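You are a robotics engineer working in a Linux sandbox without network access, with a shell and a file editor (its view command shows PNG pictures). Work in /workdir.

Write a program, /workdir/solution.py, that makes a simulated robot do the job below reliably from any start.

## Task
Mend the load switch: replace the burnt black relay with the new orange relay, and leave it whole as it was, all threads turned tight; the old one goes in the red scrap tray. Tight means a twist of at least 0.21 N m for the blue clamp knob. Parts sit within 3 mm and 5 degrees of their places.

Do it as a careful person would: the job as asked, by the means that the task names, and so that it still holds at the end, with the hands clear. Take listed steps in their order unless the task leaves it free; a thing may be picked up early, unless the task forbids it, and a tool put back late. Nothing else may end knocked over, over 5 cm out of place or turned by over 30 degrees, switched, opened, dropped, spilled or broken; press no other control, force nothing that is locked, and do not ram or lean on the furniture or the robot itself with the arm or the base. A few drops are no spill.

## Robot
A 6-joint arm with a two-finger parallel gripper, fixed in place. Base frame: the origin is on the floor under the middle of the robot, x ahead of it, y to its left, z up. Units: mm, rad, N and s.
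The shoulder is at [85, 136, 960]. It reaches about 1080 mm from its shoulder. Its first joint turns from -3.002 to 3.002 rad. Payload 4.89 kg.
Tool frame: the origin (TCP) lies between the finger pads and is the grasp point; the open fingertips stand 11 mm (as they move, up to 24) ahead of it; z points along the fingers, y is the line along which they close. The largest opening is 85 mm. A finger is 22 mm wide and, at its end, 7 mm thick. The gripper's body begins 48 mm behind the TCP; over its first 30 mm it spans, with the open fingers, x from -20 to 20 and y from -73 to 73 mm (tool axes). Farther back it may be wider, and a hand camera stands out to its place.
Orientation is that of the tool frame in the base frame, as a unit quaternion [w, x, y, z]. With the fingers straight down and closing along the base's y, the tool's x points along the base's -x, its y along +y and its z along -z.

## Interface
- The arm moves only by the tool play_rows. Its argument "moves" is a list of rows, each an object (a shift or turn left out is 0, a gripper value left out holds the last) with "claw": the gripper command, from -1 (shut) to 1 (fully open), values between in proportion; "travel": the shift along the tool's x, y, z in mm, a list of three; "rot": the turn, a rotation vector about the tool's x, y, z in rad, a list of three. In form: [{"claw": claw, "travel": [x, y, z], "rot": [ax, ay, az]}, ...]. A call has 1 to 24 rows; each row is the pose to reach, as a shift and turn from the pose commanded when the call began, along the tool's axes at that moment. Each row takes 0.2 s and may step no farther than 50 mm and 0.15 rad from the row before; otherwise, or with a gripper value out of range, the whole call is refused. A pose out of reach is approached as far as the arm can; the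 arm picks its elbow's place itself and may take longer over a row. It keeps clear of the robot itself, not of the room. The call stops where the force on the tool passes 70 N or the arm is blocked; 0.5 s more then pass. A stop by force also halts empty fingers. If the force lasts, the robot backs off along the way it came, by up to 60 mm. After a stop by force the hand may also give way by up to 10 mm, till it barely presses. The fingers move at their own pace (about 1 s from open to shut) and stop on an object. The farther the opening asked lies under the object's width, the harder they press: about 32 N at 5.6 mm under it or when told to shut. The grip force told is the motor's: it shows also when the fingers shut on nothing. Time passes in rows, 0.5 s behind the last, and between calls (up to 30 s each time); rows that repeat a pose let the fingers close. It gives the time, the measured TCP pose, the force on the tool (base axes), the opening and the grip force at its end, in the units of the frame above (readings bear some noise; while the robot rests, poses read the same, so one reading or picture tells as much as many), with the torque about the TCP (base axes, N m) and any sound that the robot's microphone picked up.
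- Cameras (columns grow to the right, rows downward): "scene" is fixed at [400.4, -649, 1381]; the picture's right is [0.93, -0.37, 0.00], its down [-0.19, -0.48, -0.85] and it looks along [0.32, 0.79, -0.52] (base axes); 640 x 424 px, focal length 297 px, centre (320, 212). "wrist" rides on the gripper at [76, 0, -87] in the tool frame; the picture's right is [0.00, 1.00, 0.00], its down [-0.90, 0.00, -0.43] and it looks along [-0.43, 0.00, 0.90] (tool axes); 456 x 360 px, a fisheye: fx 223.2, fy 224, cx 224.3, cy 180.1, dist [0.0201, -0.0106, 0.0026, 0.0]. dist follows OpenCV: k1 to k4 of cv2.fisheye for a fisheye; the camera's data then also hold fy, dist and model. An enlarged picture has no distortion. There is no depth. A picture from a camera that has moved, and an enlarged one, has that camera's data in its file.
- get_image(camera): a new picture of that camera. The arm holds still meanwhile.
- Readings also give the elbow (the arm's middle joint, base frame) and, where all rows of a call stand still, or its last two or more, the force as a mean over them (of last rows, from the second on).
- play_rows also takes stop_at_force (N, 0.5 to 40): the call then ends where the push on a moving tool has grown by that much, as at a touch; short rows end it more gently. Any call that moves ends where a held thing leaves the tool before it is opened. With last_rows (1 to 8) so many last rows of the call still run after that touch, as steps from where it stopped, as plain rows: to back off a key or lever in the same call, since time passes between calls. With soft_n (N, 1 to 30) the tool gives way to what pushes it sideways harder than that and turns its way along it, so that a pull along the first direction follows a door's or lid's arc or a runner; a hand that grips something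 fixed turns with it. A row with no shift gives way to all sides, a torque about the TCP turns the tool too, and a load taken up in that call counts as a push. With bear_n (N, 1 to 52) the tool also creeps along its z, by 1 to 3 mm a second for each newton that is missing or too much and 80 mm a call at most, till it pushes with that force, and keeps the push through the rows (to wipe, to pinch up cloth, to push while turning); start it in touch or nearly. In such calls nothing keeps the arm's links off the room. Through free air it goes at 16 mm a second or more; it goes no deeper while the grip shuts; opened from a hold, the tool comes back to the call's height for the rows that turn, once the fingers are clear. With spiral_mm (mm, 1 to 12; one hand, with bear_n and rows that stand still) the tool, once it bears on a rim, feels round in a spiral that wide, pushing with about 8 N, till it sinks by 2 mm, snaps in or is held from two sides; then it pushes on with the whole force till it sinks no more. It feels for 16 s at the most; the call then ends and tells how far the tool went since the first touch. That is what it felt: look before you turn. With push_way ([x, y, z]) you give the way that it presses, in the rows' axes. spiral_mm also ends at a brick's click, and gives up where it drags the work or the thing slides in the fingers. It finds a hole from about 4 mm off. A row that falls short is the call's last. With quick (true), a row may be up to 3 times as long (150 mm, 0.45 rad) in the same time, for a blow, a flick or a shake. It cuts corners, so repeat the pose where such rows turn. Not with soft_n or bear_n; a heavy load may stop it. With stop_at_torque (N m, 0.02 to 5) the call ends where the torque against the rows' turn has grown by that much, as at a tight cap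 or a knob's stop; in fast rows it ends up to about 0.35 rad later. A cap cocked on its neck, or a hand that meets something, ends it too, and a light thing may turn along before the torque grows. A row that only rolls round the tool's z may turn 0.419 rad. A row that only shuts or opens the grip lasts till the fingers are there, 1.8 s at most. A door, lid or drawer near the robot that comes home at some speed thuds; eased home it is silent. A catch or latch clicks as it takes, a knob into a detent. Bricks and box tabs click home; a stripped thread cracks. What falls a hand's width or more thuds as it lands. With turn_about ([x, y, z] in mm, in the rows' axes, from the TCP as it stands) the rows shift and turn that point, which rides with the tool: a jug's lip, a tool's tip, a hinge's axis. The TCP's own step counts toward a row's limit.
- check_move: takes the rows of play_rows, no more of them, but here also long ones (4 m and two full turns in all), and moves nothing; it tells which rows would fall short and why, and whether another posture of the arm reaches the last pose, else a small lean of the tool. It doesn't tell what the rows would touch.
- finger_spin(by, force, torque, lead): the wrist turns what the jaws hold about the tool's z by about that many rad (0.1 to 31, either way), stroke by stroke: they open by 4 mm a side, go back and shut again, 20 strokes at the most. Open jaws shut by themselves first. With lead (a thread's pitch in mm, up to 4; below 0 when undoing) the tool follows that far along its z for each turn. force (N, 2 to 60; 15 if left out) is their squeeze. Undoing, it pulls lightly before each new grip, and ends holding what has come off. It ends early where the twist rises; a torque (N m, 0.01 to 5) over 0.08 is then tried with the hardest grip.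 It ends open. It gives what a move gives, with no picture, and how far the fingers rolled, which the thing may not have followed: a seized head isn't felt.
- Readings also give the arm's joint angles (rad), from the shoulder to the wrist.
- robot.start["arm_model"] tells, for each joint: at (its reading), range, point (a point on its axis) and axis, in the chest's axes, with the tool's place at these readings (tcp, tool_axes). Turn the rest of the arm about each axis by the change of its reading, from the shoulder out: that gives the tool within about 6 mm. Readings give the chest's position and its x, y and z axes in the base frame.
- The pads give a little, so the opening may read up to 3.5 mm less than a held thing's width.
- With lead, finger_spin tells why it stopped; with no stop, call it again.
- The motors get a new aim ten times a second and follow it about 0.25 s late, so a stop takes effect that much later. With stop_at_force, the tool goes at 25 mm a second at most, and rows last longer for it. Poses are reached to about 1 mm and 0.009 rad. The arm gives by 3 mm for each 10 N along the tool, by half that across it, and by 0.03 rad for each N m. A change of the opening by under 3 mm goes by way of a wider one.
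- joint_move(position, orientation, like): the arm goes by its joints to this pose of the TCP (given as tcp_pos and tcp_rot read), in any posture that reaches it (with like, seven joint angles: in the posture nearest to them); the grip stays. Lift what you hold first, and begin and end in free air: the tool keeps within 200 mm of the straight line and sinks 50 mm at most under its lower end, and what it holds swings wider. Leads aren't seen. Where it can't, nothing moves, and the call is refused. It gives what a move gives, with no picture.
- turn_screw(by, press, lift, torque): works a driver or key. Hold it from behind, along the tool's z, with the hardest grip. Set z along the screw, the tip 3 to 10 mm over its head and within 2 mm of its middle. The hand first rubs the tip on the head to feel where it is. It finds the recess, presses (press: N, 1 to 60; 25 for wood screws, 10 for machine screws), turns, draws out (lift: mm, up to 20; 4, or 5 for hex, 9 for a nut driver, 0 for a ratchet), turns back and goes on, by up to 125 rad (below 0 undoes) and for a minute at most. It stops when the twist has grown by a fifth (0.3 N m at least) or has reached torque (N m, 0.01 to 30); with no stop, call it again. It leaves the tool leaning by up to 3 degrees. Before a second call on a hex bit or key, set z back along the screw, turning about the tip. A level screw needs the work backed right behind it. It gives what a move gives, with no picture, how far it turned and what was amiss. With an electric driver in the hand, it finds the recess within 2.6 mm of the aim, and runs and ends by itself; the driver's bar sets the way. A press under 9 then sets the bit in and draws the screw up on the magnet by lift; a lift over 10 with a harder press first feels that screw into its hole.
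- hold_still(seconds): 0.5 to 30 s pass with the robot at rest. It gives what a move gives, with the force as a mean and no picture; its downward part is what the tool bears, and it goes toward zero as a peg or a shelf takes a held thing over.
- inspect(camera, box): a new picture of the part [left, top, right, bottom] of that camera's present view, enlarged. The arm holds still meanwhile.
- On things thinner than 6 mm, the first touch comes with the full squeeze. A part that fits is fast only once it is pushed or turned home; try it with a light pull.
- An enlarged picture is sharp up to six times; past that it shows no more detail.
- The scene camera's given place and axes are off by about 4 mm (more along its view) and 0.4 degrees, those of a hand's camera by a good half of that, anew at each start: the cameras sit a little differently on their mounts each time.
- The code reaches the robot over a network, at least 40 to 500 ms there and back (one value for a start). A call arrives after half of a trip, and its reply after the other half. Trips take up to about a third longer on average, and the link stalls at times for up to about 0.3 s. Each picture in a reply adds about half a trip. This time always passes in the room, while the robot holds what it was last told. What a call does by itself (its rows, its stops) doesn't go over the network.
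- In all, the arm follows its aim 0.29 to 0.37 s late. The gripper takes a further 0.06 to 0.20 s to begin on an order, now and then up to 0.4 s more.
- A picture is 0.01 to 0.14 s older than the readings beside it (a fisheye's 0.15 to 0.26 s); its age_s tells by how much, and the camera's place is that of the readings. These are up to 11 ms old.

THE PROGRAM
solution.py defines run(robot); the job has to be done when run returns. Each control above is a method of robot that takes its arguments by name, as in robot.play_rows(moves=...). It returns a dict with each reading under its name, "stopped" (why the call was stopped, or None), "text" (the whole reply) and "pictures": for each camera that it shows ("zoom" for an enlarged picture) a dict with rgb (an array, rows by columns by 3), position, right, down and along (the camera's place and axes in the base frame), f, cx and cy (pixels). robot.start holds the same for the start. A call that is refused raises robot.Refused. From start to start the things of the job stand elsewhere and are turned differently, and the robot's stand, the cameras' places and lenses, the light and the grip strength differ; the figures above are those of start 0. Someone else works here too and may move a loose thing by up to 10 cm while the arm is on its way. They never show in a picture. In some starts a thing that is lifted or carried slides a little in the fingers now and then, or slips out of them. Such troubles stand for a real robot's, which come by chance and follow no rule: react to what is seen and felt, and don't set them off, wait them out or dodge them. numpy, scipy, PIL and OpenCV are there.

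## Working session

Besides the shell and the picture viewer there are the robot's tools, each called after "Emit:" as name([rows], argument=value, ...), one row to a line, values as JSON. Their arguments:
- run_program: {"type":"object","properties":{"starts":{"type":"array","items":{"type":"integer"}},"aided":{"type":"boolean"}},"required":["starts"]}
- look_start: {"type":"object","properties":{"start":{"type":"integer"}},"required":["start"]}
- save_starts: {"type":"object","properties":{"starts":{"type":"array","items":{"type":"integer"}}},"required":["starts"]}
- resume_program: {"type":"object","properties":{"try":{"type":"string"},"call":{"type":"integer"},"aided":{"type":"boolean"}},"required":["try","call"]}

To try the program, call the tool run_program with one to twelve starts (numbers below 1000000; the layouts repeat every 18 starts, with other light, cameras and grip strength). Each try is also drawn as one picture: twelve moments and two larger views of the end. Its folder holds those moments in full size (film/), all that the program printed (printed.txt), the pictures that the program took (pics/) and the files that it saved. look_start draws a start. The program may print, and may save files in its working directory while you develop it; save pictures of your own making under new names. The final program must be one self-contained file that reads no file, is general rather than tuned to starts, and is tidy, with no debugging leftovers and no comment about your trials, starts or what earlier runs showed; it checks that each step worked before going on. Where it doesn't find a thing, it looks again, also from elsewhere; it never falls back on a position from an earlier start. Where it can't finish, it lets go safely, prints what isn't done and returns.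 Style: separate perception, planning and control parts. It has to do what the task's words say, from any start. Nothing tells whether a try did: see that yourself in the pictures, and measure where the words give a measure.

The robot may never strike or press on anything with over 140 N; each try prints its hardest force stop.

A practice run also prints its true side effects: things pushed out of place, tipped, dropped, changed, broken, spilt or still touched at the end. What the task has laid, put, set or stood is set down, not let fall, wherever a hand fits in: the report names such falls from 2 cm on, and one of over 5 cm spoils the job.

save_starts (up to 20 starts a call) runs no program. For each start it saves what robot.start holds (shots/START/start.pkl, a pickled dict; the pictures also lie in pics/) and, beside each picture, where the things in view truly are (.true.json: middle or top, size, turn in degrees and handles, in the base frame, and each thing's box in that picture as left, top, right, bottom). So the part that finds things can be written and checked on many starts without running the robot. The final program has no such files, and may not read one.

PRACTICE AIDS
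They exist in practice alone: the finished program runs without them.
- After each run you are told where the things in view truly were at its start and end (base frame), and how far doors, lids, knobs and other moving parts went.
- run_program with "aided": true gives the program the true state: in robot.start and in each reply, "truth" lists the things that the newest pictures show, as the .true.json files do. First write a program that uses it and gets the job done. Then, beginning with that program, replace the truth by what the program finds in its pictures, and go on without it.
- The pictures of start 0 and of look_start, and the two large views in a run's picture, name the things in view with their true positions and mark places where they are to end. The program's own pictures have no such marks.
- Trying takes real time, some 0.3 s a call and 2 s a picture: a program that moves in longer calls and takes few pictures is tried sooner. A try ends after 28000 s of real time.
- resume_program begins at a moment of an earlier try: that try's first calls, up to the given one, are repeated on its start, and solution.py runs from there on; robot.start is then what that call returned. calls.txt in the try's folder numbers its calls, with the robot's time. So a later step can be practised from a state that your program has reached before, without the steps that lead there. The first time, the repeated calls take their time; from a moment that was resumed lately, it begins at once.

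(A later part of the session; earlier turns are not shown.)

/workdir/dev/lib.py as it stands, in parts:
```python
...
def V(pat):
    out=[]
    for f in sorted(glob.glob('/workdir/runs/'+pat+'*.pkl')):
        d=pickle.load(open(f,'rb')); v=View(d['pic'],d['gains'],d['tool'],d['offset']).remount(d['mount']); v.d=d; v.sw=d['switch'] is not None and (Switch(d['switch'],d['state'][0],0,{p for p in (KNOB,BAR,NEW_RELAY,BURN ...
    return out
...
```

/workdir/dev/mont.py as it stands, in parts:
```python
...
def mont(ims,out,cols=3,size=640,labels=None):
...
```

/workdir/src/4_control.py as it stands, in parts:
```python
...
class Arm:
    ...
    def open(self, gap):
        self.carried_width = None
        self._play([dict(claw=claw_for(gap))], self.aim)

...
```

```bash
cd /workdir; cat src/2b_parts.py; cat src/3_planning.py
```

```text
# ---- Loose parts ---------------------------------------------------------------------

RESTING_SPREAD = np.array([30, 30, 2, 1e-5, 1e-5, 0.5])
TILTED_SPREAD = np.array([30, 30, 4, 0.25, 0.25, 0.5])
HELD_SPREAD = np.array([4, 0.7, 2, 0.004, 0.05, 0.006])


def resting_turns(part):
    """The ways in which the part can rest on a level surface, but for a quarter turn about z."""
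    quarters = [(0, 0, 0), (2, 0, 0), (1, 0, 0), (-1, 0, 0), (0, 1, 0), (0, -1, 0)]
    return [level((0, 0, 0), yaw) @ frame(turn=np.multiply(turn, np.pi / 2))
            for turn in quarters[:4 if part.is_round else 6]
            for yaw in (0, np.pi / 2)[:1 if part.is_round and turn[0] % 2 == 0 else 2]]


def underside(part, pose):
    return place(pose, part.hull)[:, 2].min()


def is_upright(pose):
    return pose[2, 2] > 0.97


def overlap(view, part, pose, blob):
    """Shared area over joint area of the part's outline and a blob."""
    outline = view.outline(pose, seen_hull(view, pose, part))
    shared, _ = cv2.intersectConvexConvex(outline, blob)
    return shared / max(cv2.contourArea(outline) + cv2.contourArea(blob) - shared, 1e-9)


def resting_guesses(view, part, blob, floor):
    """For each way to rest on the floor, the overlap and the pose that best explain a blob."""
    guesses, centre = [], middle(blob)
    for rest in resting_turns(part):
        z = floor - underside(part, rest)
        point, trials = view.on_level(centre, z), []
        for yaw in np.arange(0, np.pi / 2, np.pi / 16):
            pose = level(point, yaw) @ rest
            shown = middle(view.outline(pose, seen_hull(view, pose, part)))
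            pose = frame(point - view.on_level(shown, z)) @ pose
            trials.append((overlap(view, part, pose, blob), pose))
        guesses.append(max(trials, key=lambda trial: trial[0]))
    return guesses


def floors(view, pixel, switch):
    """The heights of the bench or the switch's parts on which a thing seen there may rest."""
    heights, on_bench = set(), True
    for pose, size in switch.blocks():
        top = pose[2, 3] + size[2] / 2
        if np.all(abs(place(inverse(pose), view.on_level(pixel, top + 12)))[:2]
                  < np.array(size[:2]) / 2 + 6):
            heights.add(round(top))
        on_bench &= np.any(abs(place(inverse(pose), view.on_level(pixel, switch.bench + 12)))
                           > np.array(size) / 2)
    return [switch.bench + TRAY_FLOOR / 4] * bool(on_bench) + sorted(heights)


def candidates(view, part, switch):
    """Blobs that may be the loose part, each with the height of what it would rest on."""
    relays = [view.outline(pose, NEW_RELAY.hull * 1.12) for pose in switch.relays()]
    for blob in view.blobs(part.colour, 25, relays if part is NEW_RELAY else ()):
        for floor in floors(view, middle(blob), switch):
            rim = view.on_level(blob, floor + 12).astype(np.float32)
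            if (250 < cv2.contourArea(rim[:, :2].copy()) < 3200
                    and length(rim[0] - switch.point()) < 550):
                yield blob, floor


def spot_part(view, part, switch):
    """Rough poses of what may be the loose part in a wide picture, likeliest first."""
    guesses = [max(resting_guesses(view, part, blob, floor), key=lambda guess: guess[0])
               for blob, floor in candidates(view, part, switch)]
    guesses = [(score * view.share(part.colour, place(pose, part.hull * 0.6)), pose)
               for score, pose in guesses]
    return [pose for score, pose in sorted(guesses, key=lambda guess: -guess[0]) if score > 0.4]


def foot_cue(view, part, pose):
    """Up to 1 if the picture bears out the part's foot: a dark block, or a collar's rim."""
    eye = place(inverse(pose), spot(view.camera))
    if part.collar:
        if eye[2] > -0.5 * length(eye):
            return 0.5
        rim = view.project(place(pose, circle(48) * part.collar - (0, 0, part.height / 2)))
        outward = rim - rim.mean(0)
        return find_edges(view, rim, outward / length(outward)[:, None], 3, None)[1].mean()
    foot = box_points((*np.subtract(part.size[:2], 3), part.foot - 2), 2)
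    pixels = view.project(place(pose, foot + (0, 0, (part.foot - part.height) / 2)))
    shade = np.log(sample(view.rgb, pixels[None])[0].max(1) + 10)
    body = view.outline(pose, part.coloured_hull)
    shown = [eye[2] < -part.height / 2 or cv2.pointPolygonTest(body, tuple(pixel), True) < -2
             for pixel in pixels]
    if sum(shown) < 10:
        return 0.5
    return np.clip(np.log(np.percentile(view.rgb.max(2), 25) + 10) - np.median(shade[shown]), 0, 0.5) * 2


def fit_resting(view, part, switch):
    """The pose of a coloured part that rests, flat or leaning, in a close picture, or None."""
    def fitted(guess, blob, spread):
        support, pose = fit_part(view, part, guess, np.eye(3), spread)
        merit = 0.5 * support + 2 * overlap(view, part, pose, blob) + 0.2 * foot_cue(view, part, pose)
        return merit + 0.03 * is_upright(pose) - 0.08 * abs(pose[2, 3] - guess[2, 3]) / spread[2], pose

    guesses = [(guess, blob) for blob, floor in candidates(view, part, switch)
               for score, guess in resting_guesses(view, part, blob, floor) if score > 0.55]
    fits = [(1.85, None)] + [fitted(guess, blob, RESTING_SPREAD) for guess, blob in guesses]
    if max(merit for merit, _ in fits) < 2.3:
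        tilted = [fitted(raised(guess, 4), blob, TILTED_SPREAD) for guess, blob in guesses]
        fits += [(merit - 0.15, pose) for merit, pose in tilted]
    return max(fits, key=lambda fit: fit[0])[1]


def refit(view, part, pose):
    """The part's exact pose if it still lies about there, else None."""
    if part is BAR:
        return find_bar(view, pose, 8, 0.06)
    support, found = fit_part(view, part, pose, np.eye(3), RESTING_SPREAD)
    return found if support > 0.5 else None


def find_bar(view, guess, span, turn):
    """The pose of a bar that lies flat within span and turn of the guess, or None."""
    to_top = frame((0, 0, BAR.height / 2))
    turns = np.arange(-turn, turn + 1e-6, 0.02)
    score, top = match_outline(view, guess @ to_top, bar_outline(), span, 1, turns)
    if score < 0.1:
        return None
    support, pose = fit_part(view, BAR, top @ inverse(to_top), np.eye(3), RESTING_SPREAD, (5, 3, 2))
    return pose if support > 0.55 else None


def spot_bar(view, around, switch):
    found = find_bar(view, level((*around[:2], switch.bench + BAR.height / 2)), 150, np.pi / 2)
    return [] if found is None else [found]


def fit_held(view, part, grip, gap):
    """The held part's pose in the tool frame, sought about the earlier one. None if unclear."""
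    def in_pads(points):
        x, y, z = place(inverse(view.tool), points).T
        return (abs(x) < 12) & (abs(y) > gap / 2 - 1) & (z < 25)

    guess, axes = view.tool @ grip, view.tool[:3, :3]
    reaches = (8, 4, 2, 2) if part is BAR else (16, 8, 4, 3)
    best, least = None, 0.5
    for x, z, pitch in ((0, 0, 0), (0, 5, 0), (4, 0, 0), (-4, 0, 0), (0, 0, 0.12), (0, 0, -0.12)):
        start = frame(axes @ (x, 0, z)) @ swung(guess, spot(view.tool), axes[:, 1] * pitch)
        support, pose = fit_part(view, part, guess, axes, HELD_SPREAD, reaches, start, in_pads)
        if support > least:
            best, least = inverse(view.tool) @ pose, support + 0.03
        if support > 0.8:
            break
    return best


# ---- The bench -----------------------------------------------------------------------

class RoomMap:
    """For points on the bench, the distance to the rim of a free area."""

    SCALE, SPAN = 0.5, 420

    def __init__(self, pose, free):
        self.pose = pose
        self.distance = cv2.distanceTransform(free.astype(np.uint8), cv2.DIST_L2, 5) / self.SCALE

    def __call__(self, points):
        cells = (place(inverse(self.pose), points)[..., :2] + self.SPAN) * self.SCALE
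        return sample(self.distance, cells.reshape(1, -1, 2)).reshape(cells.shape[:-1])

    @property
    def middle(self):
        rows, columns = np.nonzero(self.distance)
        return place(self.pose, (*(np.array([columns.mean(), rows.mean()]) / self.SCALE - self.SPAN), 0))


def bare_bench(view, switch):
    """Map of the bare bench between the switch's back and the bench's front edge."""
    grid = plane_grid(switch, RoomMap.SPAN, RoomMap.SCALE)
    x, y, _ = np.moveaxis(place(inverse(switch), grid), -1, 0)
    pixels = view.project(grid)
    shade = cv2.GaussianBlur(np.log(sample(view.rgb, pixels) + 30), (0, 0), 0.8)
    slope = np.hypot(cv2.Sobel(shade, -1, 1, 0), cv2.Sobel(shade, -1, 0, 1)).max(2) / 8
    free = (slope < 0.07) & (np.ptp(shade, axis=2) < 0.2) & view.shows(pixels, 3)
    free &= (y < HOUSING[1] / 2) & ((abs(x) > HOUSING[0] / 2) | (y < -HOUSING[1] / 2))
    faint_edges = (slope > 0.025) & (y < -HOUSING[1] / 2 - 25) & (y > -230)
    lines = cv2.HoughLines(faint_edges.astype(np.uint8), 1, np.pi / 720, 120)
    if lines is not None:
        offset, angle = lines.reshape(-1, 2)[0]
        rows, columns = np.indices(free.shape)
        side = columns * np.cos(angle) + rows * np.sin(angle) - offset
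        free &= side * side[len(side) // 2, len(side) // 2] > 0
    return RoomMap(switch, free)


def red_tray(view, switch):
    """Map of the scrap tray's floor, or None."""
    floor = raised(switch, TRAY_FLOOR)
    grid = plane_grid(floor, RoomMap.SPAN, RoomMap.SCALE)
    pixels = view.project(grid)
    red = (sample(view.mask('red'), pixels) > 0.5) & view.shows(pixels)
    contours, _ = cv2.findContours(red.astype(np.uint8), cv2.RETR_EXTERNAL, cv2.CHAIN_APPROX_SIMPLE)
    contours = [c for c in contours if 5000 < cv2.contourArea(c) / RoomMap.SCALE ** 2 < 24000]
    if not contours:
        return None
    rim = cv2.convexHull(max(contours, key=cv2.contourArea))
    return RoomMap(floor, cv2.fillConvexPoly(np.zeros(red.shape, np.uint8), rim, 1))


def holds_scrap(view, tray):
    """Whether something dark of a relay's size lies well inside the tray."""
    points = plane_grid(level(tray.middle + (0, 0, 15)), 90, 1)
    pixels = view.project(points)
    inside = (tray(points) > 10) & view.shows(pixels)
    brightness = sample(view.rgb, pixels).max(2)
    dark = (sample(view.mask('red') + view.mask('blue'), pixels) < 0.5) & inside
    return (dark & (brightness < 0.75 * np.median(brightness[inside]))).sum() > 300

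# ======================================================================================
# Planning
# ======================================================================================

FINGERTIP, FINGER_WIDTH = 23.5, 22.0
PAD_REACH = 10.0
FINGER_ROOM = 9.0
LEAST_LEAN, MOST_LEAN = -0.61, 0.96
TURN_STEP = 0.125


class Reach:
    """The arm's kinematics: which tool poses it reaches, and which way the wrist must roll."""

    MARGIN = np.array([0.05, 0.05, 0.0, 0.2, 0.05, 0.05, 0.05])

    def __init__(self, start):
        model = start['arm_model']
        chest = frame(start['chest position'])
        chest[:3, :3] = np.transpose(start['chest axes'])
        tool = frame(model['tcp'])
        tool[:3, :3] = np.transpose(model['tool_axes'])
        self.home, self.tool = np.array(model['at']), chest @ tool
        self.limits = np.array(model['range'])
        self.points = place(chest, model['point'])
        self.axes = np.array(model['axis']) @ chest[:3, :3].T

    def _forward(self, angles):
        chain, points, axes = np.eye(4), [], []
        for point, axis, angle in zip(self.points, self.axes, angles - self.home):
            points.append(place(chain, point))
            axes.append(chain[:3, :3] @ axis)
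            chain = chain @ swung(np.eye(4), point, axis * angle)
        tool = chain @ self.tool
        return tool, np.hstack([np.cross(axes, spot(tool) - points) / 500, axes]).T

    def bearing(self, point):
        """Direction from the robot's first axis to a point."""
        return np.arctan2(*(point - self.points[0])[1::-1])

    def solve(self, goal):
        """Joint angles for the pose in the arm's present posture, or None."""
        angles = self.home.copy()
        swivel = wrap(self.bearing(spot(goal)) - self.bearing(spot(self.tool)))
        angles[0] += swivel
        angles[-1] += wrap(yaw_of(self.tool) + swivel - yaw_of(goal))
        for _ in range(20):
            tool, jacobian = self._forward(angles)
            error = np.concatenate([(spot(goal) - spot(tool)) / 500, turn_of(goal @ inverse(tool))])
            if length(error) < 1e-3:
                angles[-1] = wrap(angles[-1])
                low, high = self.limits[:, 0] + self.MARGIN, self.limits[:, 1] - self.MARGIN
                return angles if np.all((angles >= low) & (angles <= high)) else None
            step = jacobian.T @ np.linalg.solve(jacobian @ jacobian.T + 1e-4 * np.eye(6), error)
            angles += step / max(1, abs(step).max() / 0.4)
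        return None

    def allows(self, *poses):
        return all(self.solve(pose) is not None for pose in poses)

    def leanings(self, pose):
        """The pose, and then with the fingers leaning outward more and more to gain reach."""
        axis = level((0, 0, 0), self.bearing(spot(pose)))[:3, 1]
        return [swung(pose, spot(pose), -axis * lean) for lean in np.arange(0, 0.61, 0.05)]

    def viewpoint(self, pose):
        """A pose in reach from which the camera sees much the same."""
        inward = -level((0, 0, 0), self.bearing(spot(pose)))[:3, 0]
        for distance in range(0, 400, 20):
            for leaned in self.leanings(frame(inward * distance) @ pose)[:7]:
                for roll in (0, 0.25, -0.25):
                    if self.allows(leaned @ level((0, 0, 0), roll)):
                        return leaned @ level((0, 0, 0), roll)
        raise Trouble('a viewpoint is out of reach')

    def hover(self, pose, load, height):
        """A pose in reach over this one, with the load's points no lower than the height."""
        for leaned in self.leanings(pose):
            lifted = raised(leaned, max(0, height - place(leaned, load)[:, 2].min()))
            if self.allows(lifted):
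                return lifted
        raise Trouble('a way over the switch is out of reach')

    def turning(self, start, angles, goal):
        """The lean and the roll that lead to the goal, with the wrist rolling the way that is free."""
        relative, final = inverse(start) @ goal, self.solve(goal)
        roll = np.arctan2(relative[1, 0] - relative[0, 1], relative[0, 0] + relative[1, 1])
        if final is not None:
            needed = (final[-1] - angles[-1]) - (final[0] - angles[0])
            roll = needed + wrap(roll - needed)
        return turn_of(relative @ level((0, 0, 0), -roll)), roll

    def way(self, start, angles, goal, step, via=()):
        """Poses a step apart on straight lines from the start through the points to the goal."""
        lean, roll = self.turning(start, angles, goal)
        corners = np.array([spot(start), *via, spot(goal)])
        marks = np.cumsum([0, *length(np.diff(corners, axis=0)) + 1e-6])
        count = int(max(marks[-1] / step, (abs(roll) + length(lean)) / TURN_STEP)) + 1
        poses = []
        for part in np.arange(1, count + 1) / count:
            poses.append(start @ frame(turn=lean * part) @ level((0, 0, 0), roll * part))
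            poses[-1][:3, 3] = [np.interp(part * marks[-1], marks, axis) for axis in corners.T]
        return poses


def hand_points(gap):
    """Points on the fingers, the gripper's body and the camera, in the tool frame."""
    half, edge = gap / 2, FINGER_WIDTH / 2
    profile = [(edge, half + y, z) for y in (0, 4, 8) for z in np.linspace(FINGERTIP, -8, 5)]
    profile += [(14, half + 24, -22), (20, 25, -48), (20, 50, -48), (20, 73, -48), (20, 73, -78),
                (40, 20, -110), (45, 20, -170)]
    hand = [(i * x, j * y, z) for x, y, z in profile for i in np.linspace(-1, 1, 5) for j in (-1, 1)]
    return np.array(hand + [(x, y, z) for x in (55, 78, 100) for y in (-22, 0, 22)
                            for z in (-65, -95)])


def clearance(points, blocks):
    """Least distance of the points from the blocks."""
    return min((abs(place(inverse(pose), points)) - np.array(size) / 2).max(1).min()
               for pose, size in blocks)


def front_lane(switch, start, goal):
    """Points by which a part leaves or enters the row of relays: in front of it, not over it."""
    def leaving(here, there):
        if abs(here[0]) > 90 or abs(here[1]) > 20 or (abs(there[0]) < 110 and there[1] > -40):
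            return []
        corner = [np.clip(there[0], -120, 120)] * bool(there[1] > -40)
        return [switch.point(x, -40) for x in [here[0], *corner]]

    here, there = place(inverse(switch.pose), [start, goal])
    return [(*point[:2], start[2]) for point in leaving(here, there) + leaving(there, here)[::-1]]


def rise_to_pass(points, blocks, bench):
    """How far the points must rise to be clear over the bench and the blocks under them."""
    rise = bench + 20 - points[:, 2].min()
    for pose, size in blocks:
        over = np.all(abs(place(inverse(pose), points))[:, :2] < np.array(size[:2]) / 2 + 6, 1)
        if over.any():
            rise = max(rise, pose[2, 3] + size[2] / 2 + 9 - points[over, 2].min())
    return rise


def keep_low(poses, load, blocks, bench):
    """The way through the poses at the least height at which the load passes over everything."""
    needs = [pose[2, 3] + rise_to_pass(place(pose, load), blocks, bench) for pose in poses]
    way = [poses[0]]
    for index, pose in enumerate(poses):
        last, pose = way[-1], at_height(pose, max(needs[max(index - 1, 0):index + 2]))
        heights = np.linspace(last[2, 3], pose[2, 3], int(abs(pose[2, 3] - last[2, 3]) / 20) + 2)
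        way += [at_height(last if z > last[2, 3] else pose, z) for z in heights[1:-1]] + [pose]
    return way[1:]


def width_across(part, pose, tool):
    return np.ptp(place(inverse(tool) @ pose, part.hull)[:, 1])


def grasp(part, pose, yaw, lean=0.0, to_turn=False):
    """Tool pose for gripping the part where it lies, the fingertips just off what it rests on.

    A positive lean lifts the camera's side. If the part is to be given a quarter turn, the
    fingertips also keep clear of the face that it will then rest on."""
    def offset(direction, lean, least):
        tips = PAD_REACH * np.cos(lean) + FINGER_WIDTH / 2 * abs(np.sin(lean))
        return direction * max(least, tips + 2 - (part.hull @ pose[:3, :3].T @ direction).max())

    point = spot(pose) + offset(np.array([0, 0, 1]), lean, 2 if to_turn else 6)
    if to_turn:
        point += offset(-np.sign(lean) * level(point, yaw)[:3, 0], np.pi / 2 - abs(lean), 2)
    return pointing_down(point, yaw) @ frame(turn=(0, lean, 0)) @ frame((0, 0, PAD_REACH - FINGERTIP))


def grasp_options(part, pose):
    """Ways to grip the part on flat sides, each a cost in further handling and a tool pose."""
    up = pose[:3, 2]
    if part.is_round and abs(up[2]) > 0.7:
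        headings = [(0, yaw) for yaw in np.arange(0, 2 * np.pi, np.pi / 12)]
    elif part.is_round:
        headings = [(5 * (i % 2 == 1), np.arctan2(up[1], up[0]) + i * np.pi / 2) for i in range(4)]
    else:
        headings = [(cost, np.arctan2(pose[1, axis], pose[0, axis]) + side * np.pi / 2)
                    for axis, cost in ((1, 0), (0, 5), (2, 10)) for side in (-1, 1)
                    if abs(pose[2, axis]) < 0.5 and part.size[axis] < 60]
    toppled = part in (KNOB, NEW_RELAY) and up[2] < 0.7
    shifts = (0, 15, -15, 30, -30, 50, -50) if part is BAR else (0, 5, -5)
    for cost, yaw in headings:
        for lean in (0, 0.2, -0.2, 0.35, -0.35, 0.5, -0.5):
            for shift in shifts:
                yield (cost + 10 * toppled + 5 * bool(lean) + 5 * abs(lean) + 2 * bool(shift),
                       grasp(part, frame(level((0, 0, 0), yaw)[:3, 0] * shift) @ pose, yaw, lean))
        for lean in (LEAST_LEAN, MOST_LEAN) if toppled else ():
            if up[2] < -0.7 or -np.sign(lean) * up[:2] @ (np.cos(yaw), np.sin(yaw)) > 0.7:
                yield cost, grasp(part, pose, yaw, lean, to_turn=True)


def plan_grasp(part, pose, reach, blocks, liked_yaw):
    """The handiest grasp that is in reach and keeps the hand off the obstacles."""
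    options = []
    for cost, tool in grasp_options(part, pose):
        hand = place(tool, hand_points(width_across(part, pose, tool) + FINGER_ROOM))
        room = min(clearance(hand + (0, 0, rise), blocks) for rise in (0, 12))
        if room > 0:
            options.append((cost + abs(wrap(yaw_of(tool) - liked_yaw)) + 20 / (room + 1), tool))
    for _, tool in sorted(options, key=lambda option: option[0]):
        if reach.allows(raised(tool, 35), tool):
            return tool
    raise Trouble(f'the fingers cannot get at the {part.name}')


def squeezed(part, grip):
    """The part's pose in the tool frame once the pads have centred and squared it."""
    across = grip[1, :3]
    if part.is_round and abs(across[2]) < 0.7:
        face = across * (1, 1, 0)
    else:
        face = across * (abs(across) == abs(across).max())
    grip = swung(grip, spot(grip), np.cross(grip[:3, :3] @ face / length(face), (0, 1, 0)))
    return frame((0, -grip[1, 3], 0)) @ grip


def is_fit_to_mount(part, grip):
    """Whether the part hangs upright in the fingers, and they close across the switch's bar."""
    up = abs(grip[2, 2]) if part is BAR else -grip[2, 2]
    return up > 0.99 and abs(grip[0, 3]) < 9 and (part.is_round or abs(grip[1, 1]) > 0.9)


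def resting_pose(part, grip, yaw):
    """The held part resting on the origin, as nearly upright as the hand can put it."""
    x, y, z = grip[:3, 2]
    leans = wrap(np.arctan2(x, -z) + np.array([0, 1, -1, 2]) * np.pi / 2) * (abs(y) < 0.7)
    lean = leans[(leans > LEAST_LEAN - 0.15) & (leans < MOST_LEAN + 0.15)][0]
    pose = pointing_down((0, 0, 0), yaw) @ frame(turn=(0, lean, 0)) @ grip
    pose[:3, 3] -= (*pose[:2, 3], underside(part, pose))
    return pose


def plan_parking(part, grip, room, blocks, reach, yaw, liked):
    """A pose on the bare bench for the held part, near the liked point, with room for the hand."""
    points = place(room.pose, [(x, y, 0) for x in range(-240, 241, 8) for y in range(-160, 41, 4)])
    spine = np.linspace(-1, 1, 15)[:, None] * (BAR.size[0] / 2 - 9, 0, 0) * (part is BAR)
    spare = np.min([room(points + shift) for shift in place(level((0, 0, 0), yaw), spine)], 0)
    spare -= part.size[1] / 2
    cost = length((points - liked)[:, :2]) - 8 * np.minimum(spare, 32)
    body = np.vstack([spine + corner for corner in part.hull.clip(-18, 18)])
    hand = place(inverse(grip), hand_points(part.size[1] + 2 * FINGER_ROOM))
    for index in [i for i in np.argsort(cost) if spare[i] > 10][:600]:
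        for heading in (yaw, yaw + np.pi):
            pose = frame(points[index]) @ resting_pose(part, grip, heading)
            tool = pose @ inverse(grip)
            if (clearance(place(pose, body), blocks) > 18 and clearance(place(pose, hand), blocks) > 8
                    and reach.allows(raised(tool, 50), tool)):
                return pose
    raise Trouble(f'there is no free place for the {part.name}')


def plan_scrapping(tray, grip, reach, yaw):
    """A pose for the held burnt relay well inside the tray and in reach."""
    points = plane_grid(tray.pose, RoomMap.SPAN, 0.2).reshape(-1, 3)
    room = tray(points)
    for heading in (yaw, reach.bearing(points[room.argmax()]) + np.pi - 0.5):
        rest = resting_pose(BURNT_RELAY, grip, heading)
        for index in [i for i in np.argsort(-room) if room[i] > 28]:
            tool = frame(points[index]) @ rest @ inverse(grip)
            if reach.allows(raised(tool, 50), tool):
                return tool @ grip
    raise Trouble('the scrap tray is out of reach')


def tool_for(part, target, grip, liked_yaw):
    """Tool pose that brings the held part to its seat, using the part's symmetry."""
    off = wrap(liked_yaw - yaw_of(target @ inverse(grip)))
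    turn = off if part.is_round else np.pi * round(off / np.pi)
    return target @ level((0, 0, 0), turn) @ inverse(grip)
```

```bash
cd /workdir; cat src/4_control.py; cat dev/build.sh; ls dev; cat dev/stage.py; cat dev/resume.py; cat dev/lib.py; cat dev/ed.py; cat dev/dbg.py 2>/dev/null; ls runs
```

```text
# ======================================================================================
# Control
# ======================================================================================

def tool_pose(reply):
    w, x, y, z = reply['tcp_rot']
    return frame(reply['tcp_pos'], Rotation.from_quat([x, y, z, w]).as_rotvec())


def claw_for(gap):
    return float(np.clip(gap / 42.5 - 1, -1, 1))


class Arm:
    """Moves in base-frame poses. It keeps track of the commanded pose and checks each arrival."""

    MOST_ROWS = 24
    ROLL_ROW = 0.4
    GIVE = 0.45

    def __init__(self, robot):
        self.robot = robot
        self.reach = Reach(robot.start)
        self.carried_width = None
        self.sounds = ''
        self._read(robot.start)
        self.aim = self.pose

    def _read(self, reply):
        self.reply = reply
        self.pose = tool_pose(reply)
        self.angles = np.array(reply['joint angles'])
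        self.gap = reply['finger_gap']
        self.force = np.array(reply['force'])
        self.twist = reply['moment'][2]
        self.sounds += str(reply.get('heard') or '')

    def _play(self, rows, end, **options):
        """Play rows that lead to the pose end. True if a stop that was asked for ended them."""
        try:
            self._read(self.robot.play_rows(moves=rows, **options))
        except self.robot.Refused as refusal:
            raise Trouble(f'a move was refused: {refusal}')
        stopped = self.reply['stopped']
        self.aim = end
        if stopped or 'bear_n' in options or not self.is_at(end, 2.5, 0.02):
            self.aim = self.pose
        if self.carried_width and (self.gap < self.carried_width - 5
                                   or 'left the tool' in (stopped or '')):
            raise Dropped('the part slipped out of the fingers')
        if stopped and not options:
            raise Trouble(f'the arm was stopped: {stopped}')
        if not stopped and 'bear_n' not in options and not self.is_at(end, 20, 0.1):
            raise Trouble('the arm fell short of its aim')
        return bool(stopped)

    def is_at(self, pose, distance, angle):
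        miss = inverse(pose) @ self.pose
        return length(spot(miss)) < distance and length(turn_of(miss)) < angle

    def follow(self, poses, gap=None, **options):
        """Go through the poses, a row for each. True if a stop that was asked for ended it."""
        for first in range(0, len(poses), self.MOST_ROWS):
            chunk = poses[first:first + self.MOST_ROWS]
            rows = [dict(travel=spot(way).tolist(), rot=turn_of(way).tolist())
                    for way in inverse(self.aim) @ np.array(chunk)]
            if gap is not None:
                rows[0]['claw'] = claw_for(gap)
            if self._play(rows, chunk[-1], **options):
                return True
        return False

    def _line(self, goal, step, rest, gap=None, **options):
        way = self.reach.way(self.aim, self.angles, goal, step)
        return self.follow(way + [goal] * rest, gap, **options)

    def move(self, goal, step=35, rest=2, gap=None):
        """Go straight to the pose through free air."""
        if not self.reach.allows(goal):
            raise Trouble('a pose is out of reach')
        self._line(goal, step, rest, gap)
        if not self.is_at(goal, 4, 0.03):
            self._line(goal, 10, 2)
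        if not self.is_at(goal, 4, 0.03):
            raise Trouble('the arm fell short of its aim')

    def settle(self, goal, tolerance=0.7):
        """Trim the pose sideways until the readings agree with the goal."""
        for _ in range(2):
            if self.is_at(at_height(goal, self.pose[2, 3]), tolerance, 0.008):
                break
            self.aim = frame((spot(self.pose) - spot(self.aim)) * 0.7) @ self.aim
            self._line(goal, 5, 2)

    def orbit(self, centre, angle, sink):
        """Turn clockwise about the upright axis through the centre, sinking meanwhile."""
        self.follow([raised(swung(self.aim, centre, (0, 0, -angle * part)), -sink * part)
                     for part in np.linspace(0, 1, int(abs(angle) / TURN_STEP) + 2)[1:]])

    def feel(self, goal, step, force=4):
        """Go slowly toward the pose. True if something was touched on the way."""
        return self._line(goal, step, 0, stop_at_force=force)

    def bear(self, force, spiral=None):
        """Push straight down with this force, feeling round for a hole if a spiral is given."""
        options = dict(bear_n=force, push_way=(-self.aim[2, :3]).tolist())
        if spiral:
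            options['spiral_mm'] = spiral
        self._play([dict(travel=[0, 0, 0])] * 6, self.aim, **options)
        self._line(raised(self.aim, max(self.force[2], 0) * self.GIVE), 10, 1)
        self.aim = self.pose

    def open(self, gap):
        self.carried_width = None
        self._play([dict(claw=claw_for(gap))], self.aim)

    def shut(self):
        """Shut the fingers and give the width of what is between them."""
        self._play([dict(claw=-1), dict(claw=-1)], self.aim)
        return self.gap

    def roll_room(self, way):
        """How far the wrist can still roll that way (+1 is clockwise from above)."""
        return max(way * (self.reach.limits[-1, int(way > 0)] - self.angles[-1]) - 0.2, 0.0)

    def roll(self, angle, advance=0.0, **options):
        """Roll about the tool's z while advancing along it. True if a stop ended it."""
        count = int(np.ceil(max(abs(angle) / self.ROLL_ROW, 1e-6)))
        rows = [dict(travel=[0, 0, advance * part], rot=[0, 0, angle * part])
                for part in np.arange(1, count + 1) / count]
        return self._play(rows + rows[-1:] * (count > 1), self.aim @ level((0, 0, advance), angle),
                          **options)


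class Eye:
    """The hand camera, with its place tied to the arm's own readings."""

    def __init__(self, robot, arm):
        self.robot, self.arm = robot, arm
        picture = robot.start['pictures']['wrist']
        self.gains = white_balance(picture['rgb'])
        self.first = View(picture, self.gains, arm.pose)
        self.offsets = [picture['position'] - place(arm.pose, CAMERA_MOUNT)]
        self.mount_error = np.zeros(6)

    def _view(self, reply):
        picture = next(iter(reply['pictures'].values()))
        tool = self.arm.pose
        self.offsets.append(picture['position'] - place(tool, CAMERA_MOUNT))
        offset = np.median(self.offsets, 0)
        tool = frame(self.offsets[-1] - offset) @ tool
        return View(picture, self.gains, tool, offset).remount(self.mount_error)

    def wide(self):
        return self._view(self.robot.get_image(camera='wrist'))

    def zoom(self, points, margin=8):
        """An enlarged picture of the points."""
        pixels = self.first.project(place(self.first.tool @ inverse(self.arm.pose), points))
        low, high = pixels.min(0), pixels.max(0)
        half = np.minimum(max((high - low).max() / 2 + margin, 38), self.first.size / 2)
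        centre = np.clip((low + high) / 2, half, self.first.size - half)
        box = [int(value) for value in (*(centre - half), *(centre + half))]
        return self._view(self.robot.inspect(camera='wrist', box=box))


#!/bin/sh
# build.sh [dbg | stage 'SEED=..;DROPS=..' ]
cd /workdir; cat src/1_head.py src/2_perception.py src/2b_parts.py src/3_planning.py src/4_control.py src/5_job.py > solution.py
[ -n "$1" ] && cat dev/debug.py >> solution.py
[ "$1" = stage ] && { echo "SEED=0; P_DROP=0.5; PICS=True; TRIES=8; DROPS={}; $2" >> solution.py; cat dev/stage.py >> solution.py; }
[ -n "$3" ] && { echo "RESUME=$3" >> solution.py; cat dev/resume.py >> solution.py; }
python3 -m py_compile solution.py && wc -l solution.py
ba.py
ba2.py
ba3.py
base.py
build.sh
col.py
col2.py
debug.py
dims.py
dims2.py
e1.py
e10.py
e2.py
e3.py
e4.py
e5.py
e6.py
e7.py
e8.py
e9.py
ed.py
lib.py
mont.py
ortho.py
resume.py
stage.py
t1.py
t2.py
t3.py
t4.py
t5.py
t6.py
t7.py


# ---- staged drops (dev only): the harness opens the fingers in the middle of a carry ----
_S = dict(rng=None, left={})
_ga0 = _Proxy.__getattr__
def _ga(self, name):
    g = _ga0(self, name)
    if name != 'play_rows': return g
    def h(**k):
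        j = _L['job']; rows = k['moves']
        if _S['rng'] is None: _S['rng'] = np.random.default_rng(SEED + int(self.start['pictures']['wrist']['rgb'].sum()) % 100000)
        rng = _S['rng']; names = [f.name for f in _tb.extract_stack()]
        key = _L['step']
        if j.held and ('move' in names or 'carry' in names) and len(rows) >= 2 and _S['left'].setdefault(key, DROPS.get(key, 0)) > 0 and rng.random() < P_DROP * len(rows) / 24:
            _S['left'][key] -= 1
            i = int(rng.integers(0, max(1, len(rows) - 1)))
            rows = [dict(r) for r in rows]; rows[i]['claw'] = claw_for(j.arm.gap + 14)
            g(**dict(k, moves=rows)); r = g(moves=[dict(claw=-1)])
            _S['dropped'] = j.held
            return r
        return g(**k)
    return h
_Proxy.__getattr__ = _ga
_bo0 = Job.back_off
def _bo(self):
    _bo0(self)
    part = _S.pop('dropped', None)
    if part:
        self.survey(spot(self.lost_at))
        ts = [t for t in self.robot.get_image(camera='wrist')['truth'] if 'centre' in t and {KNOB: 'blue clamp', BAR: 'clamp bar', NEW_RELAY: 'orange relay', BURNT_RELAY: 'burnt'}[part] in t['name']]
        ts = [t for t in ts if part is not NEW_RELAY or min(length(np.array(t['centre']) - spot(T)) for T in self.switch.relays()) > 5]
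        print('DROP', part.name, [(_uv(t['centre']).round().tolist(), t['yaw'] + 45, t['tilt']) for t in ts])
        if ts and PICS:
            c = np.array(ts[0]['centre'])
            for turn in (0, 1.2):
                def staged():
                    self.view_from(c, self.handy_yaw + turn, max(130, c[2] - self.bench + 80))
                    self.eye.zoom(c + box_corners((30, 30, 30)) * (5 if part is BAR else 1), 20)
                staged()
Job.back_off = _bo
def _att(self, step):
    if step.__name__ == globals().get('UNTIL'): raise SystemError('until')
    return _at(self, step, TRIES)
Job.attempt = _att
_pu0 = Handler.put_aside
def _pu(self, part):
    _pu0(self, part)
    while globals().get('LOOP') and _S['left'].get(_L['step'], 0) > 0:
        self.fetch(part); self.carry(self.seat_tool()); self.room = None; self.park()
Handler.put_aside = _pu


# ---- resume (dev only): RESUME = (try, call) ----
def run(robot):
    saved = _pk.load(open('/workdir/runs/%s/states.bin' % RESUME[0], 'rb')); s = saved['states'][RESUME[1]]
    now = robot.start; robot = _Proxy(robot); robot.start = saved['start']; _L['c'] = RESUME[1]
    j = _L['job'] = Job(robot); P = {p.name: p for p in (KNOB, BAR, NEW_RELAY, BURNT_RELAY)}
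    j.arm._read(now if 'tcp_pos' in now else robot.hold_still(seconds=0.5)); j.arm.aim = j.arm.pose
    j.eye.offsets, j.eye.mount_error = s['offsets'], s['mount']
    j.switch = Switch(s['pose'], s['socket'], s['lift'], {P[n] for n in s['mounted']})
    j.loose = {P[n]: T for n, T in s['loose'].items()}; j.held, j.grip = P.get(s['held']), s['grip']
    j.lost_at = j.arm.pose
    if j.held: j.arm.carried_width = j.arm.gap
    at = Job.attempt; started = []
    def skip(self, step):
        if step.__name__ == s['step']: started.append(1)
        if len(RESUME) > 2 and step.__name__ == RESUME[2]: raise SystemExit
        return at(self, step) if started else True
    Job.attempt = skip
    try: j.mend()
    except SystemExit: pass
    except Exception: print(_tb.format_exc()[-900:])
    _snap(); _pk.dump(dict(start=robot.start, states=_L['states']), open('states.bin', 'wb'))
    print('END t', j.arm.reply['clock'], 'calls', _L['c'], 'pics', _L['n'])
import sys,time,glob,pickle,json; sys.path.insert(0,'/workdir/dev')
exec(''.join(open('/workdir/src/'+f).read() for f in('1_head.py','2_perception.py','2b_parts.py','3_planning.py')))
from mont import mont
np.set_printoptions(precision=2,suppress=True,linewidth=170)
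def V(pat):
    out=[]
    for f in sorted(glob.glob('/workdir/runs/'+pat+'*.pkl')):
        d=pickle.load(open(f,'rb')); v=View(d['pic'],d['gains'],d['tool'],d['offset']).remount(d['mount']); v.d=d; v.sw=d['switch'] is not None and (Switch(d['switch'],d['state'][0],0,{p for p in (KNOB,BAR,NEW_RELAY,BURNT_RELAY) if p.name in d['state'][1]}) if d.get('state') else Switch(d['switch'],23,0,set())); v.name=f.split('runs/')[1][:-4]; out.append(v)
    return out
def draw(v,part=None,T=None,im=None):
    im=v.rgb.clip(0,255).astype(np.uint8).copy() if im is None else im
    if T is not None:
        for p in v.project(place(T,visible_edges(v,T,part)[0])): cv2.circle(im,tuple((p*16).clip(-9999,19999).astype(int).tolist()),10,(0,255,255),-1,cv2.LINE_AA,4)
    return im
def tr(v,name): return [t for t in v.d['truth'] or [] if t['name'].startswith(name)]
def ps(T): return 'None' if T is None else '%s y%.1f t%.1f'%(spot(T),np.degrees(yaw_of(T)),np.degrees(np.arccos(np.clip(T[2,2],-1,1))))
def edit(f,*pairs):
    p='/workdir/src/'+f; s=open(p).read()
    for a,b in zip(pairs[::2],pairs[1::2]):
        if isinstance(a,tuple):
            i=s.index(a[0]); j=s.index(a[1],i) if a[1] else len(s); s=s[:i]+b+s[j:]
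        else:
            assert s.count(a)==1,(f,a,s.count(a)); s=s.replace(a,b)
    open(p,'w').write(s)
002_start1
003_start4
004_start4
005_start4
006_start4
007_start4
008_start4
009_start4
010_start4
011_start0
011_start1
011_start11
011_start12
011_start13
011_start15
011_start2
011_start3
011_start5
011_start6
011_start7
011_start9
012_start12
013_start0
014_start1
014_start12
014_start7
015_start1
016_start10
016_start11
016_start13
016_start15
016_start2
016_start3
016_start8
017_start10
017_start13
017_start2
018_start15
018_start8
019_start108
019_start109
019_start111
019_start112
019_start113
019_start114
019_start115
019_start117
019_start119
019_start122
019_start124
019_start125
020_start109
020_start114
020_start117
020_start124
021_start128
021_start133
021_start139
022_start114
022_start117
022_start128
023_start114
023_start117
023_start128
```

```bash
cd /workdir; cat dev/debug.py; cat dev/mont.py; ls runs/023_start114; grep -h '!!' runs/023_*/log.txt
```

```text
# ---- dev only ----
import pickle as _pk, traceback as _tb
np.set_printoptions(precision=1, suppress=True, linewidth=200)
_L = dict(job=None, n=0, calls=0, f=None, c=0, states={}, step=None)
def _log(*a):
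    if _L['f'] is None: _L['f'] = open('log.txt', 'w')
    print(*a, file=_L['f'], flush=True)
def _uv(p):
    j = _L['job']
    return np.asarray(p) if j.switch is None else place(inverse(j.switch.pose), p)
def _ps(T):
    if T is None: return 'None'
    return '%s y%.1f t%.1f' % (spot(T), np.degrees(yaw_of(T)), np.degrees(np.arccos(np.clip(T[2, 2], -1, 1))))
_play0 = Arm._play
def _play(self, rows, end, **o):
    _L['calls'] += 1
    if _L['calls'] > 2500: raise SystemError('too many calls')
    try: return _play0(self, rows, end, **o)
    finally:
        r = self.reply; m = inverse(end) @ self.pose
        _log('  c%d %6.1f %s n%d' % (_L['c'], r['clock'], '>'.join([f.name for f in _tb.extract_stack()[:-1] if f.name[0] != '_' and f.name != 'follow'][-2:]), len(rows)), _uv(spot(self.pose)), 'y%.0f' % np.degrees(yaw_of(self.pose)), 'e', spot(m), 'F', self.force, 'M%.2f' % r['moment'][2], 'g', r['finger_gap'], r.get('heard') or '', (r['stopped'] or '').replace('the force on the tool changed by as much as was asked', 'TOUCH').split('; the commanded pose')[0][:200], [l for l in r['text'].split('\n') if l.split(':')[0] not in ('clock', 'tcp_pos', 'tcp_rot', 'force', 'moment', 'finger_gap', 'gripper_force', 'joint angles', 'elbow', 'chest position', 'chest axes', 'stopped', 'heard')] if 'bear_n' in o else '')
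Arm._play = _play
_view0 = Eye._view
def _view(self, reply):
    v = _view0(self, reply); j = _L['job']; _L['n'] += 1
    who = [f.name for f in _tb.extract_stack()[:-1] if f.name[0] != '_' and f.name not in ('zoom', 'wide')][-1]
    name = 'v%03d_%s' % (_L['n'], who)
    _pk.dump(dict(pic=next(iter(reply['pictures'].values())), tool=v.tool, offset=np.median(self.offsets, 0), gains=self.gains, mount=self.mount_error, switch=j.switch and j.switch.pose, state=j.switch and (j.switch.socket, [p.name for p in j.switch.mounted]), held=j.held and j.held.name, grip=j.grip, truth=reply.get('truth'), gap=j.arm.gap), open(name + '.pkl', 'wb'))
    _log(name, [(t['name'][:7], t.get('centre'), t.get('yaw'), t.get('tilt')) for t in reply.get('truth') or [] if 'centre' in t and who in ('gauge', 'look_at', 'close_on') and length((np.array(t['centre']) - spot(v.tool))[:2]) < 45 and t['name'][:4] != 'load'])
    return v
Eye._view = _view
def _wrap(name, show):
    f = globals()[name]
    def g(*a, **k):
        r = f(*a, **k); _log('   ', name, show(r, *a)); return r
    globals()[name] = g
_wrap('calibrate', lambda r, *a: (_ps(r[0]), r[1] * [1, 1, 1, 1e3, 1e3, 1e3]))
_wrap('fit_switch', lambda r, *a: _ps(r))
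_wrap('fit_resting', lambda r, *a: _ps(r))
_wrap('refit', lambda r, *a: _ps(r))
_wrap('find_bar', lambda r, *a: _ps(r))
_wrap('fit_held', lambda r, v, p, g, gap: (_ps(g), '->', _ps(r), 'world', r is not None and _ps(v.tool @ r)))
_at0 = Job.attempt
def _at(self, step, *a):
    _L['job'] = self; _L['step'] = step.__name__; _log('==', step.__name__); return _at0(self, step, *a)
Job.attempt = _at
_print0 = print
def print(*a, **k):
    _print0(*a, **k)
    if 'file' not in k: _log('!!', *a)
def _snap():
    j = _L['job']
    if j is None or j.switch is None: return
    s = j.switch
    _L['states'][_L['c']] = dict(step=_L['step'], pose=s.pose.copy(), socket=s.socket, lift=s.knob_lift, mounted=[p.name for p in s.mounted], loose={p.name: T.copy() for p, T in j.loose.items()}, held=j.held and j.held.name, grip=None if j.grip is None else j.grip.copy(), aim=j.arm.aim.copy(), offsets=list(j.eye.offsets), mount=j.eye.mount_error.copy())
class _Proxy:
    def __init__(self, robot): self._r = robot; self.start = robot.start; self.Refused = robot.Refused
    def __getattr__(self, name):
        f = getattr(self._r, name)
        def g(**k):
            _snap(); _L['c'] += 1
            return f(**k)
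        return g
_run0 = run
def run(robot):
    robot = _Proxy(robot)
    try: _run0(robot)
    except Exception: print(_tb.format_exc()[-600:] if 'until' not in _tb.format_exc()[-10:] else '')
    _snap(); _pk.dump(dict(start=robot.start, states=_L['states']), open('states.bin', 'wb'))
    print('END t', _L['job'].arm.reply['clock'], 'calls', _L['c'], 'pics', _L['n'])
import sys,pickle,cv2,numpy as np
def mont(ims,out,cols=3,size=640,labels=None):
    rows=(len(ims)+cols-1)//cols
    sc=[size/im.shape[1] for im in ims]
    H=max(int(im.shape[0]*s) for im,s in zip(ims,sc))+1
    M=np.zeros((rows*H,cols*size,3),np.uint8)
    for i,(im,s) in enumerate(zip(ims,sc)):
        im=cv2.resize(im,(size,int(im.shape[0]*s)),interpolation=cv2.INTER_CUBIC if s>1 else cv2.INTER_AREA)
        if labels: cv2.putText(im,labels[i],(4,16),0,0.5,(255,255,0),1)
        M[(i//cols)*H:(i//cols)*H+im.shape[0],(i%cols)*size:(i%cols+1)*size]=im
    cv2.imwrite(out,M[...,::-1])
if __name__=='__main__':
    cols,size=int(sys.argv[1]),int(sys.argv[2])
    fs=sys.argv[3:]
    ims=[pickle.load(open(f,'rb'))['pic']['rgb'] if f.endswith('pkl') else cv2.imread(f)[...,::-1] for f in fs]
    mont(ims,'/workdir/pics/m.png',cols,size,['/'.join(f.split('/')[-3:]).replace('pics/','').replace('runs/','') for f in fs])
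calls.txt
film
film.png
log.txt
pics
printed.txt
solution.py
states.bin
v001_survey.pkl
v002_find_switch.pkl
v003_find_switch.pkl
v004_find_switch.pkl
v005_find_switch.pkl
v006_survey.pkl
v007_over_switch.pkl
v008_gauge.pkl
v009_survey.pkl
v010_over_switch.pkl
v011_survey.pkl
v012_staged.pkl
v013_staged.pkl
v014_survey.pkl
v015_look_at.pkl
v016_look_at.pkl
v017_close_on.pkl
v018_survey.pkl
v019_staged.pkl
v020_staged.pkl
v021_survey.pkl
v022_look_at.pkl
v023_look_at.pkl
v024_close_on.pkl
v025_survey.pkl
v026_survey.pkl
v027_staged.pkl
v028_staged.pkl
v029_survey.pkl
v030_look_at.pkl
v031_close_on.pkl
v032_look_at.pkl
v033_close_on.pkl
v034_gauge.pkl
v035_look_at.pkl
v036_close_on.pkl
v037_survey.pkl
v038_staged.pkl
v039_staged.pkl
v040_survey.pkl
v041_look_at.pkl
v042_look_at.pkl
v043_look_at.pkl
v044_look_at.pkl
v045_look_at.pkl
v046_look_at.pkl
v047_look_at.pkl
v048_look_at.pkl
v049_look_at.pkl
v050_look_at.pkl
v051_look_at.pkl
v052_look_at.pkl
v053_look_at.pkl
v054_look_at.pkl
v055_survey.pkl
!! remove bar: the part slipped out of the fingers
!! DROP clamp bar [([-6.0, -98.0, 5.0], -2.0, 0)]
!! remove bar: the part slipped out of the fingers
!! DROP clamp bar [([-5.0, -95.0, 5.0], -2.0, 0)]
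!! remove bar: the part slipped out of the fingers
!! DROP clamp bar [([25.0, -77.0, 28.0], -30.0, 155)]
!! remove bar: the clamp bar is no longer where it was
!! remove bar: the part slipped out of the fingers
!! DROP clamp bar [([-7.0, -68.0, 5.0], -2.0, 180)]
!! remove bar: the fingers cannot get at the clamp bar
!! remove bar: the fingers cannot get at the clamp bar
!! remove bar: the fingers cannot get at the clamp bar
!! remove bar: the fingers cannot get at the clamp bar
!! remove bar: the fingers cannot get at the clamp bar
!! remove bar: the fingers cannot get at the clamp bar
!! remove bar: the fingers cannot get at the clamp bar
!! Not done: remove bar, scrap burnt relay, fit new relay, fit bar, fit knob, tighten knob
!! END t 428.6 calls 226 pics 55
!! remove bar: the part slipped out of the fingers
!! DROP clamp bar [([28.0, -118.0, 4.0], 1.0, 0)]
!! remove bar: the clamp bar is no longer where it was
!! remove bar: the part slipped out of the fingers
!! DROP clamp bar [([31.0, -96.0, 4.0], 1.0, 0)]
!! remove bar: the part slipped out of the fingers
!! DROP clamp bar [([0.0, -38.0, 38.0], 0.0, 0)]
!! remove bar: the part slipped out of the fingers
!! DROP clamp bar [([18.0, -91.0, 4.0], 0.0, 0)]
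!! remove bar: the part slipped out of the fingers
!! DROP clamp bar [([7.0, -40.0, 38.0], 6.0, 180)]
!! remove bar: the part slipped out of the fingers
!! DROP clamp bar [([25.0, -112.0, 4.0], 2.0, 180)]
!! remove bar: the part slipped out of the fingers
!! DROP clamp bar [([18.0, -88.0, 4.0], 0.0, 180)]
!! remove bar: the part slipped out of the fingers
!! DROP clamp bar [([12.0, -73.0, 4.0], -3.0, 180)]
!! 
!! END t 572.9 calls 276 pics 71
!! remove bar: the part slipped out of the fingers
!! DROP clamp bar [([1.0, -38.0, 38.0], -1.0, 0)]
!! remove bar: the part slipped out of the fingers
!! DROP clamp bar [([0.0, 1.0, 73.0], -42.0, 0)]
!! remove bar: the clamp bar is nowhere to be seen
!! remove bar: the clamp bar is nowhere to be seen
!! remove bar: the clamp bar is nowhere to be seen
!! remove bar: the clamp bar is nowhere to be seen
!! remove bar: the clamp bar is nowhere to be seen
!! remove bar: the clamp bar is nowhere to be seen
!! remove bar: the clamp bar is nowhere to be seen
!! remove bar: the clamp bar is nowhere to be seen
!! remove bar: the clamp bar is nowhere to be seen
!! remove bar: the clamp bar is nowhere to be seen
!! Not done: remove bar, scrap burnt relay, fit new relay, fit bar, fit knob, tighten knob
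!! END t 803.9 calls 338 pics 122
```

```bash
cd /workdir; cat > dev/t8.py <<'E'
exec(open('/workdir/dev/lib.py').read())
vs=V('023_start114/v026')+V('023_start114/v027')+V('023_start114/v038')+V('023_start128/v*staged')[2:4]+V('023_start117/v*staged')[4:5]
mont([v.rgb.clip(0,255).astype(np.uint8) for v in vs],'pics/m.png',3,520,[v.name for v in vs])
E
python3 dev/t8.py; ls runs/023_start128 | head -40 | tr '\n' ' '
```

```text
calls.txt film film.png log.txt pics printed.txt solution.py states.bin v001_survey.pkl v002_find_switch.pkl v003_find_switch.pkl v004_find_switch.pkl v005_find_switch.pkl v006_survey.pkl v007_over_switch.pkl v008_gauge.pkl v009_survey.pkl v010_over_switch.pkl v011_survey.pkl v012_staged.pkl v013_staged.pkl v014_survey.pkl v015_look_at.pkl v016_look_at.pkl v017_close_on.pkl v018_gauge.pkl v019_look_at.pkl v020_close_on.pkl v021_survey.pkl v022_staged.pkl v023_staged.pkl v024_survey.pkl v025_look_at.pkl v026_survey.pkl v027_look_at.pkl v028_survey.pkl v029_survey.pkl v030_look_at.pkl v031_survey.pkl v032_survey.pkl 
```

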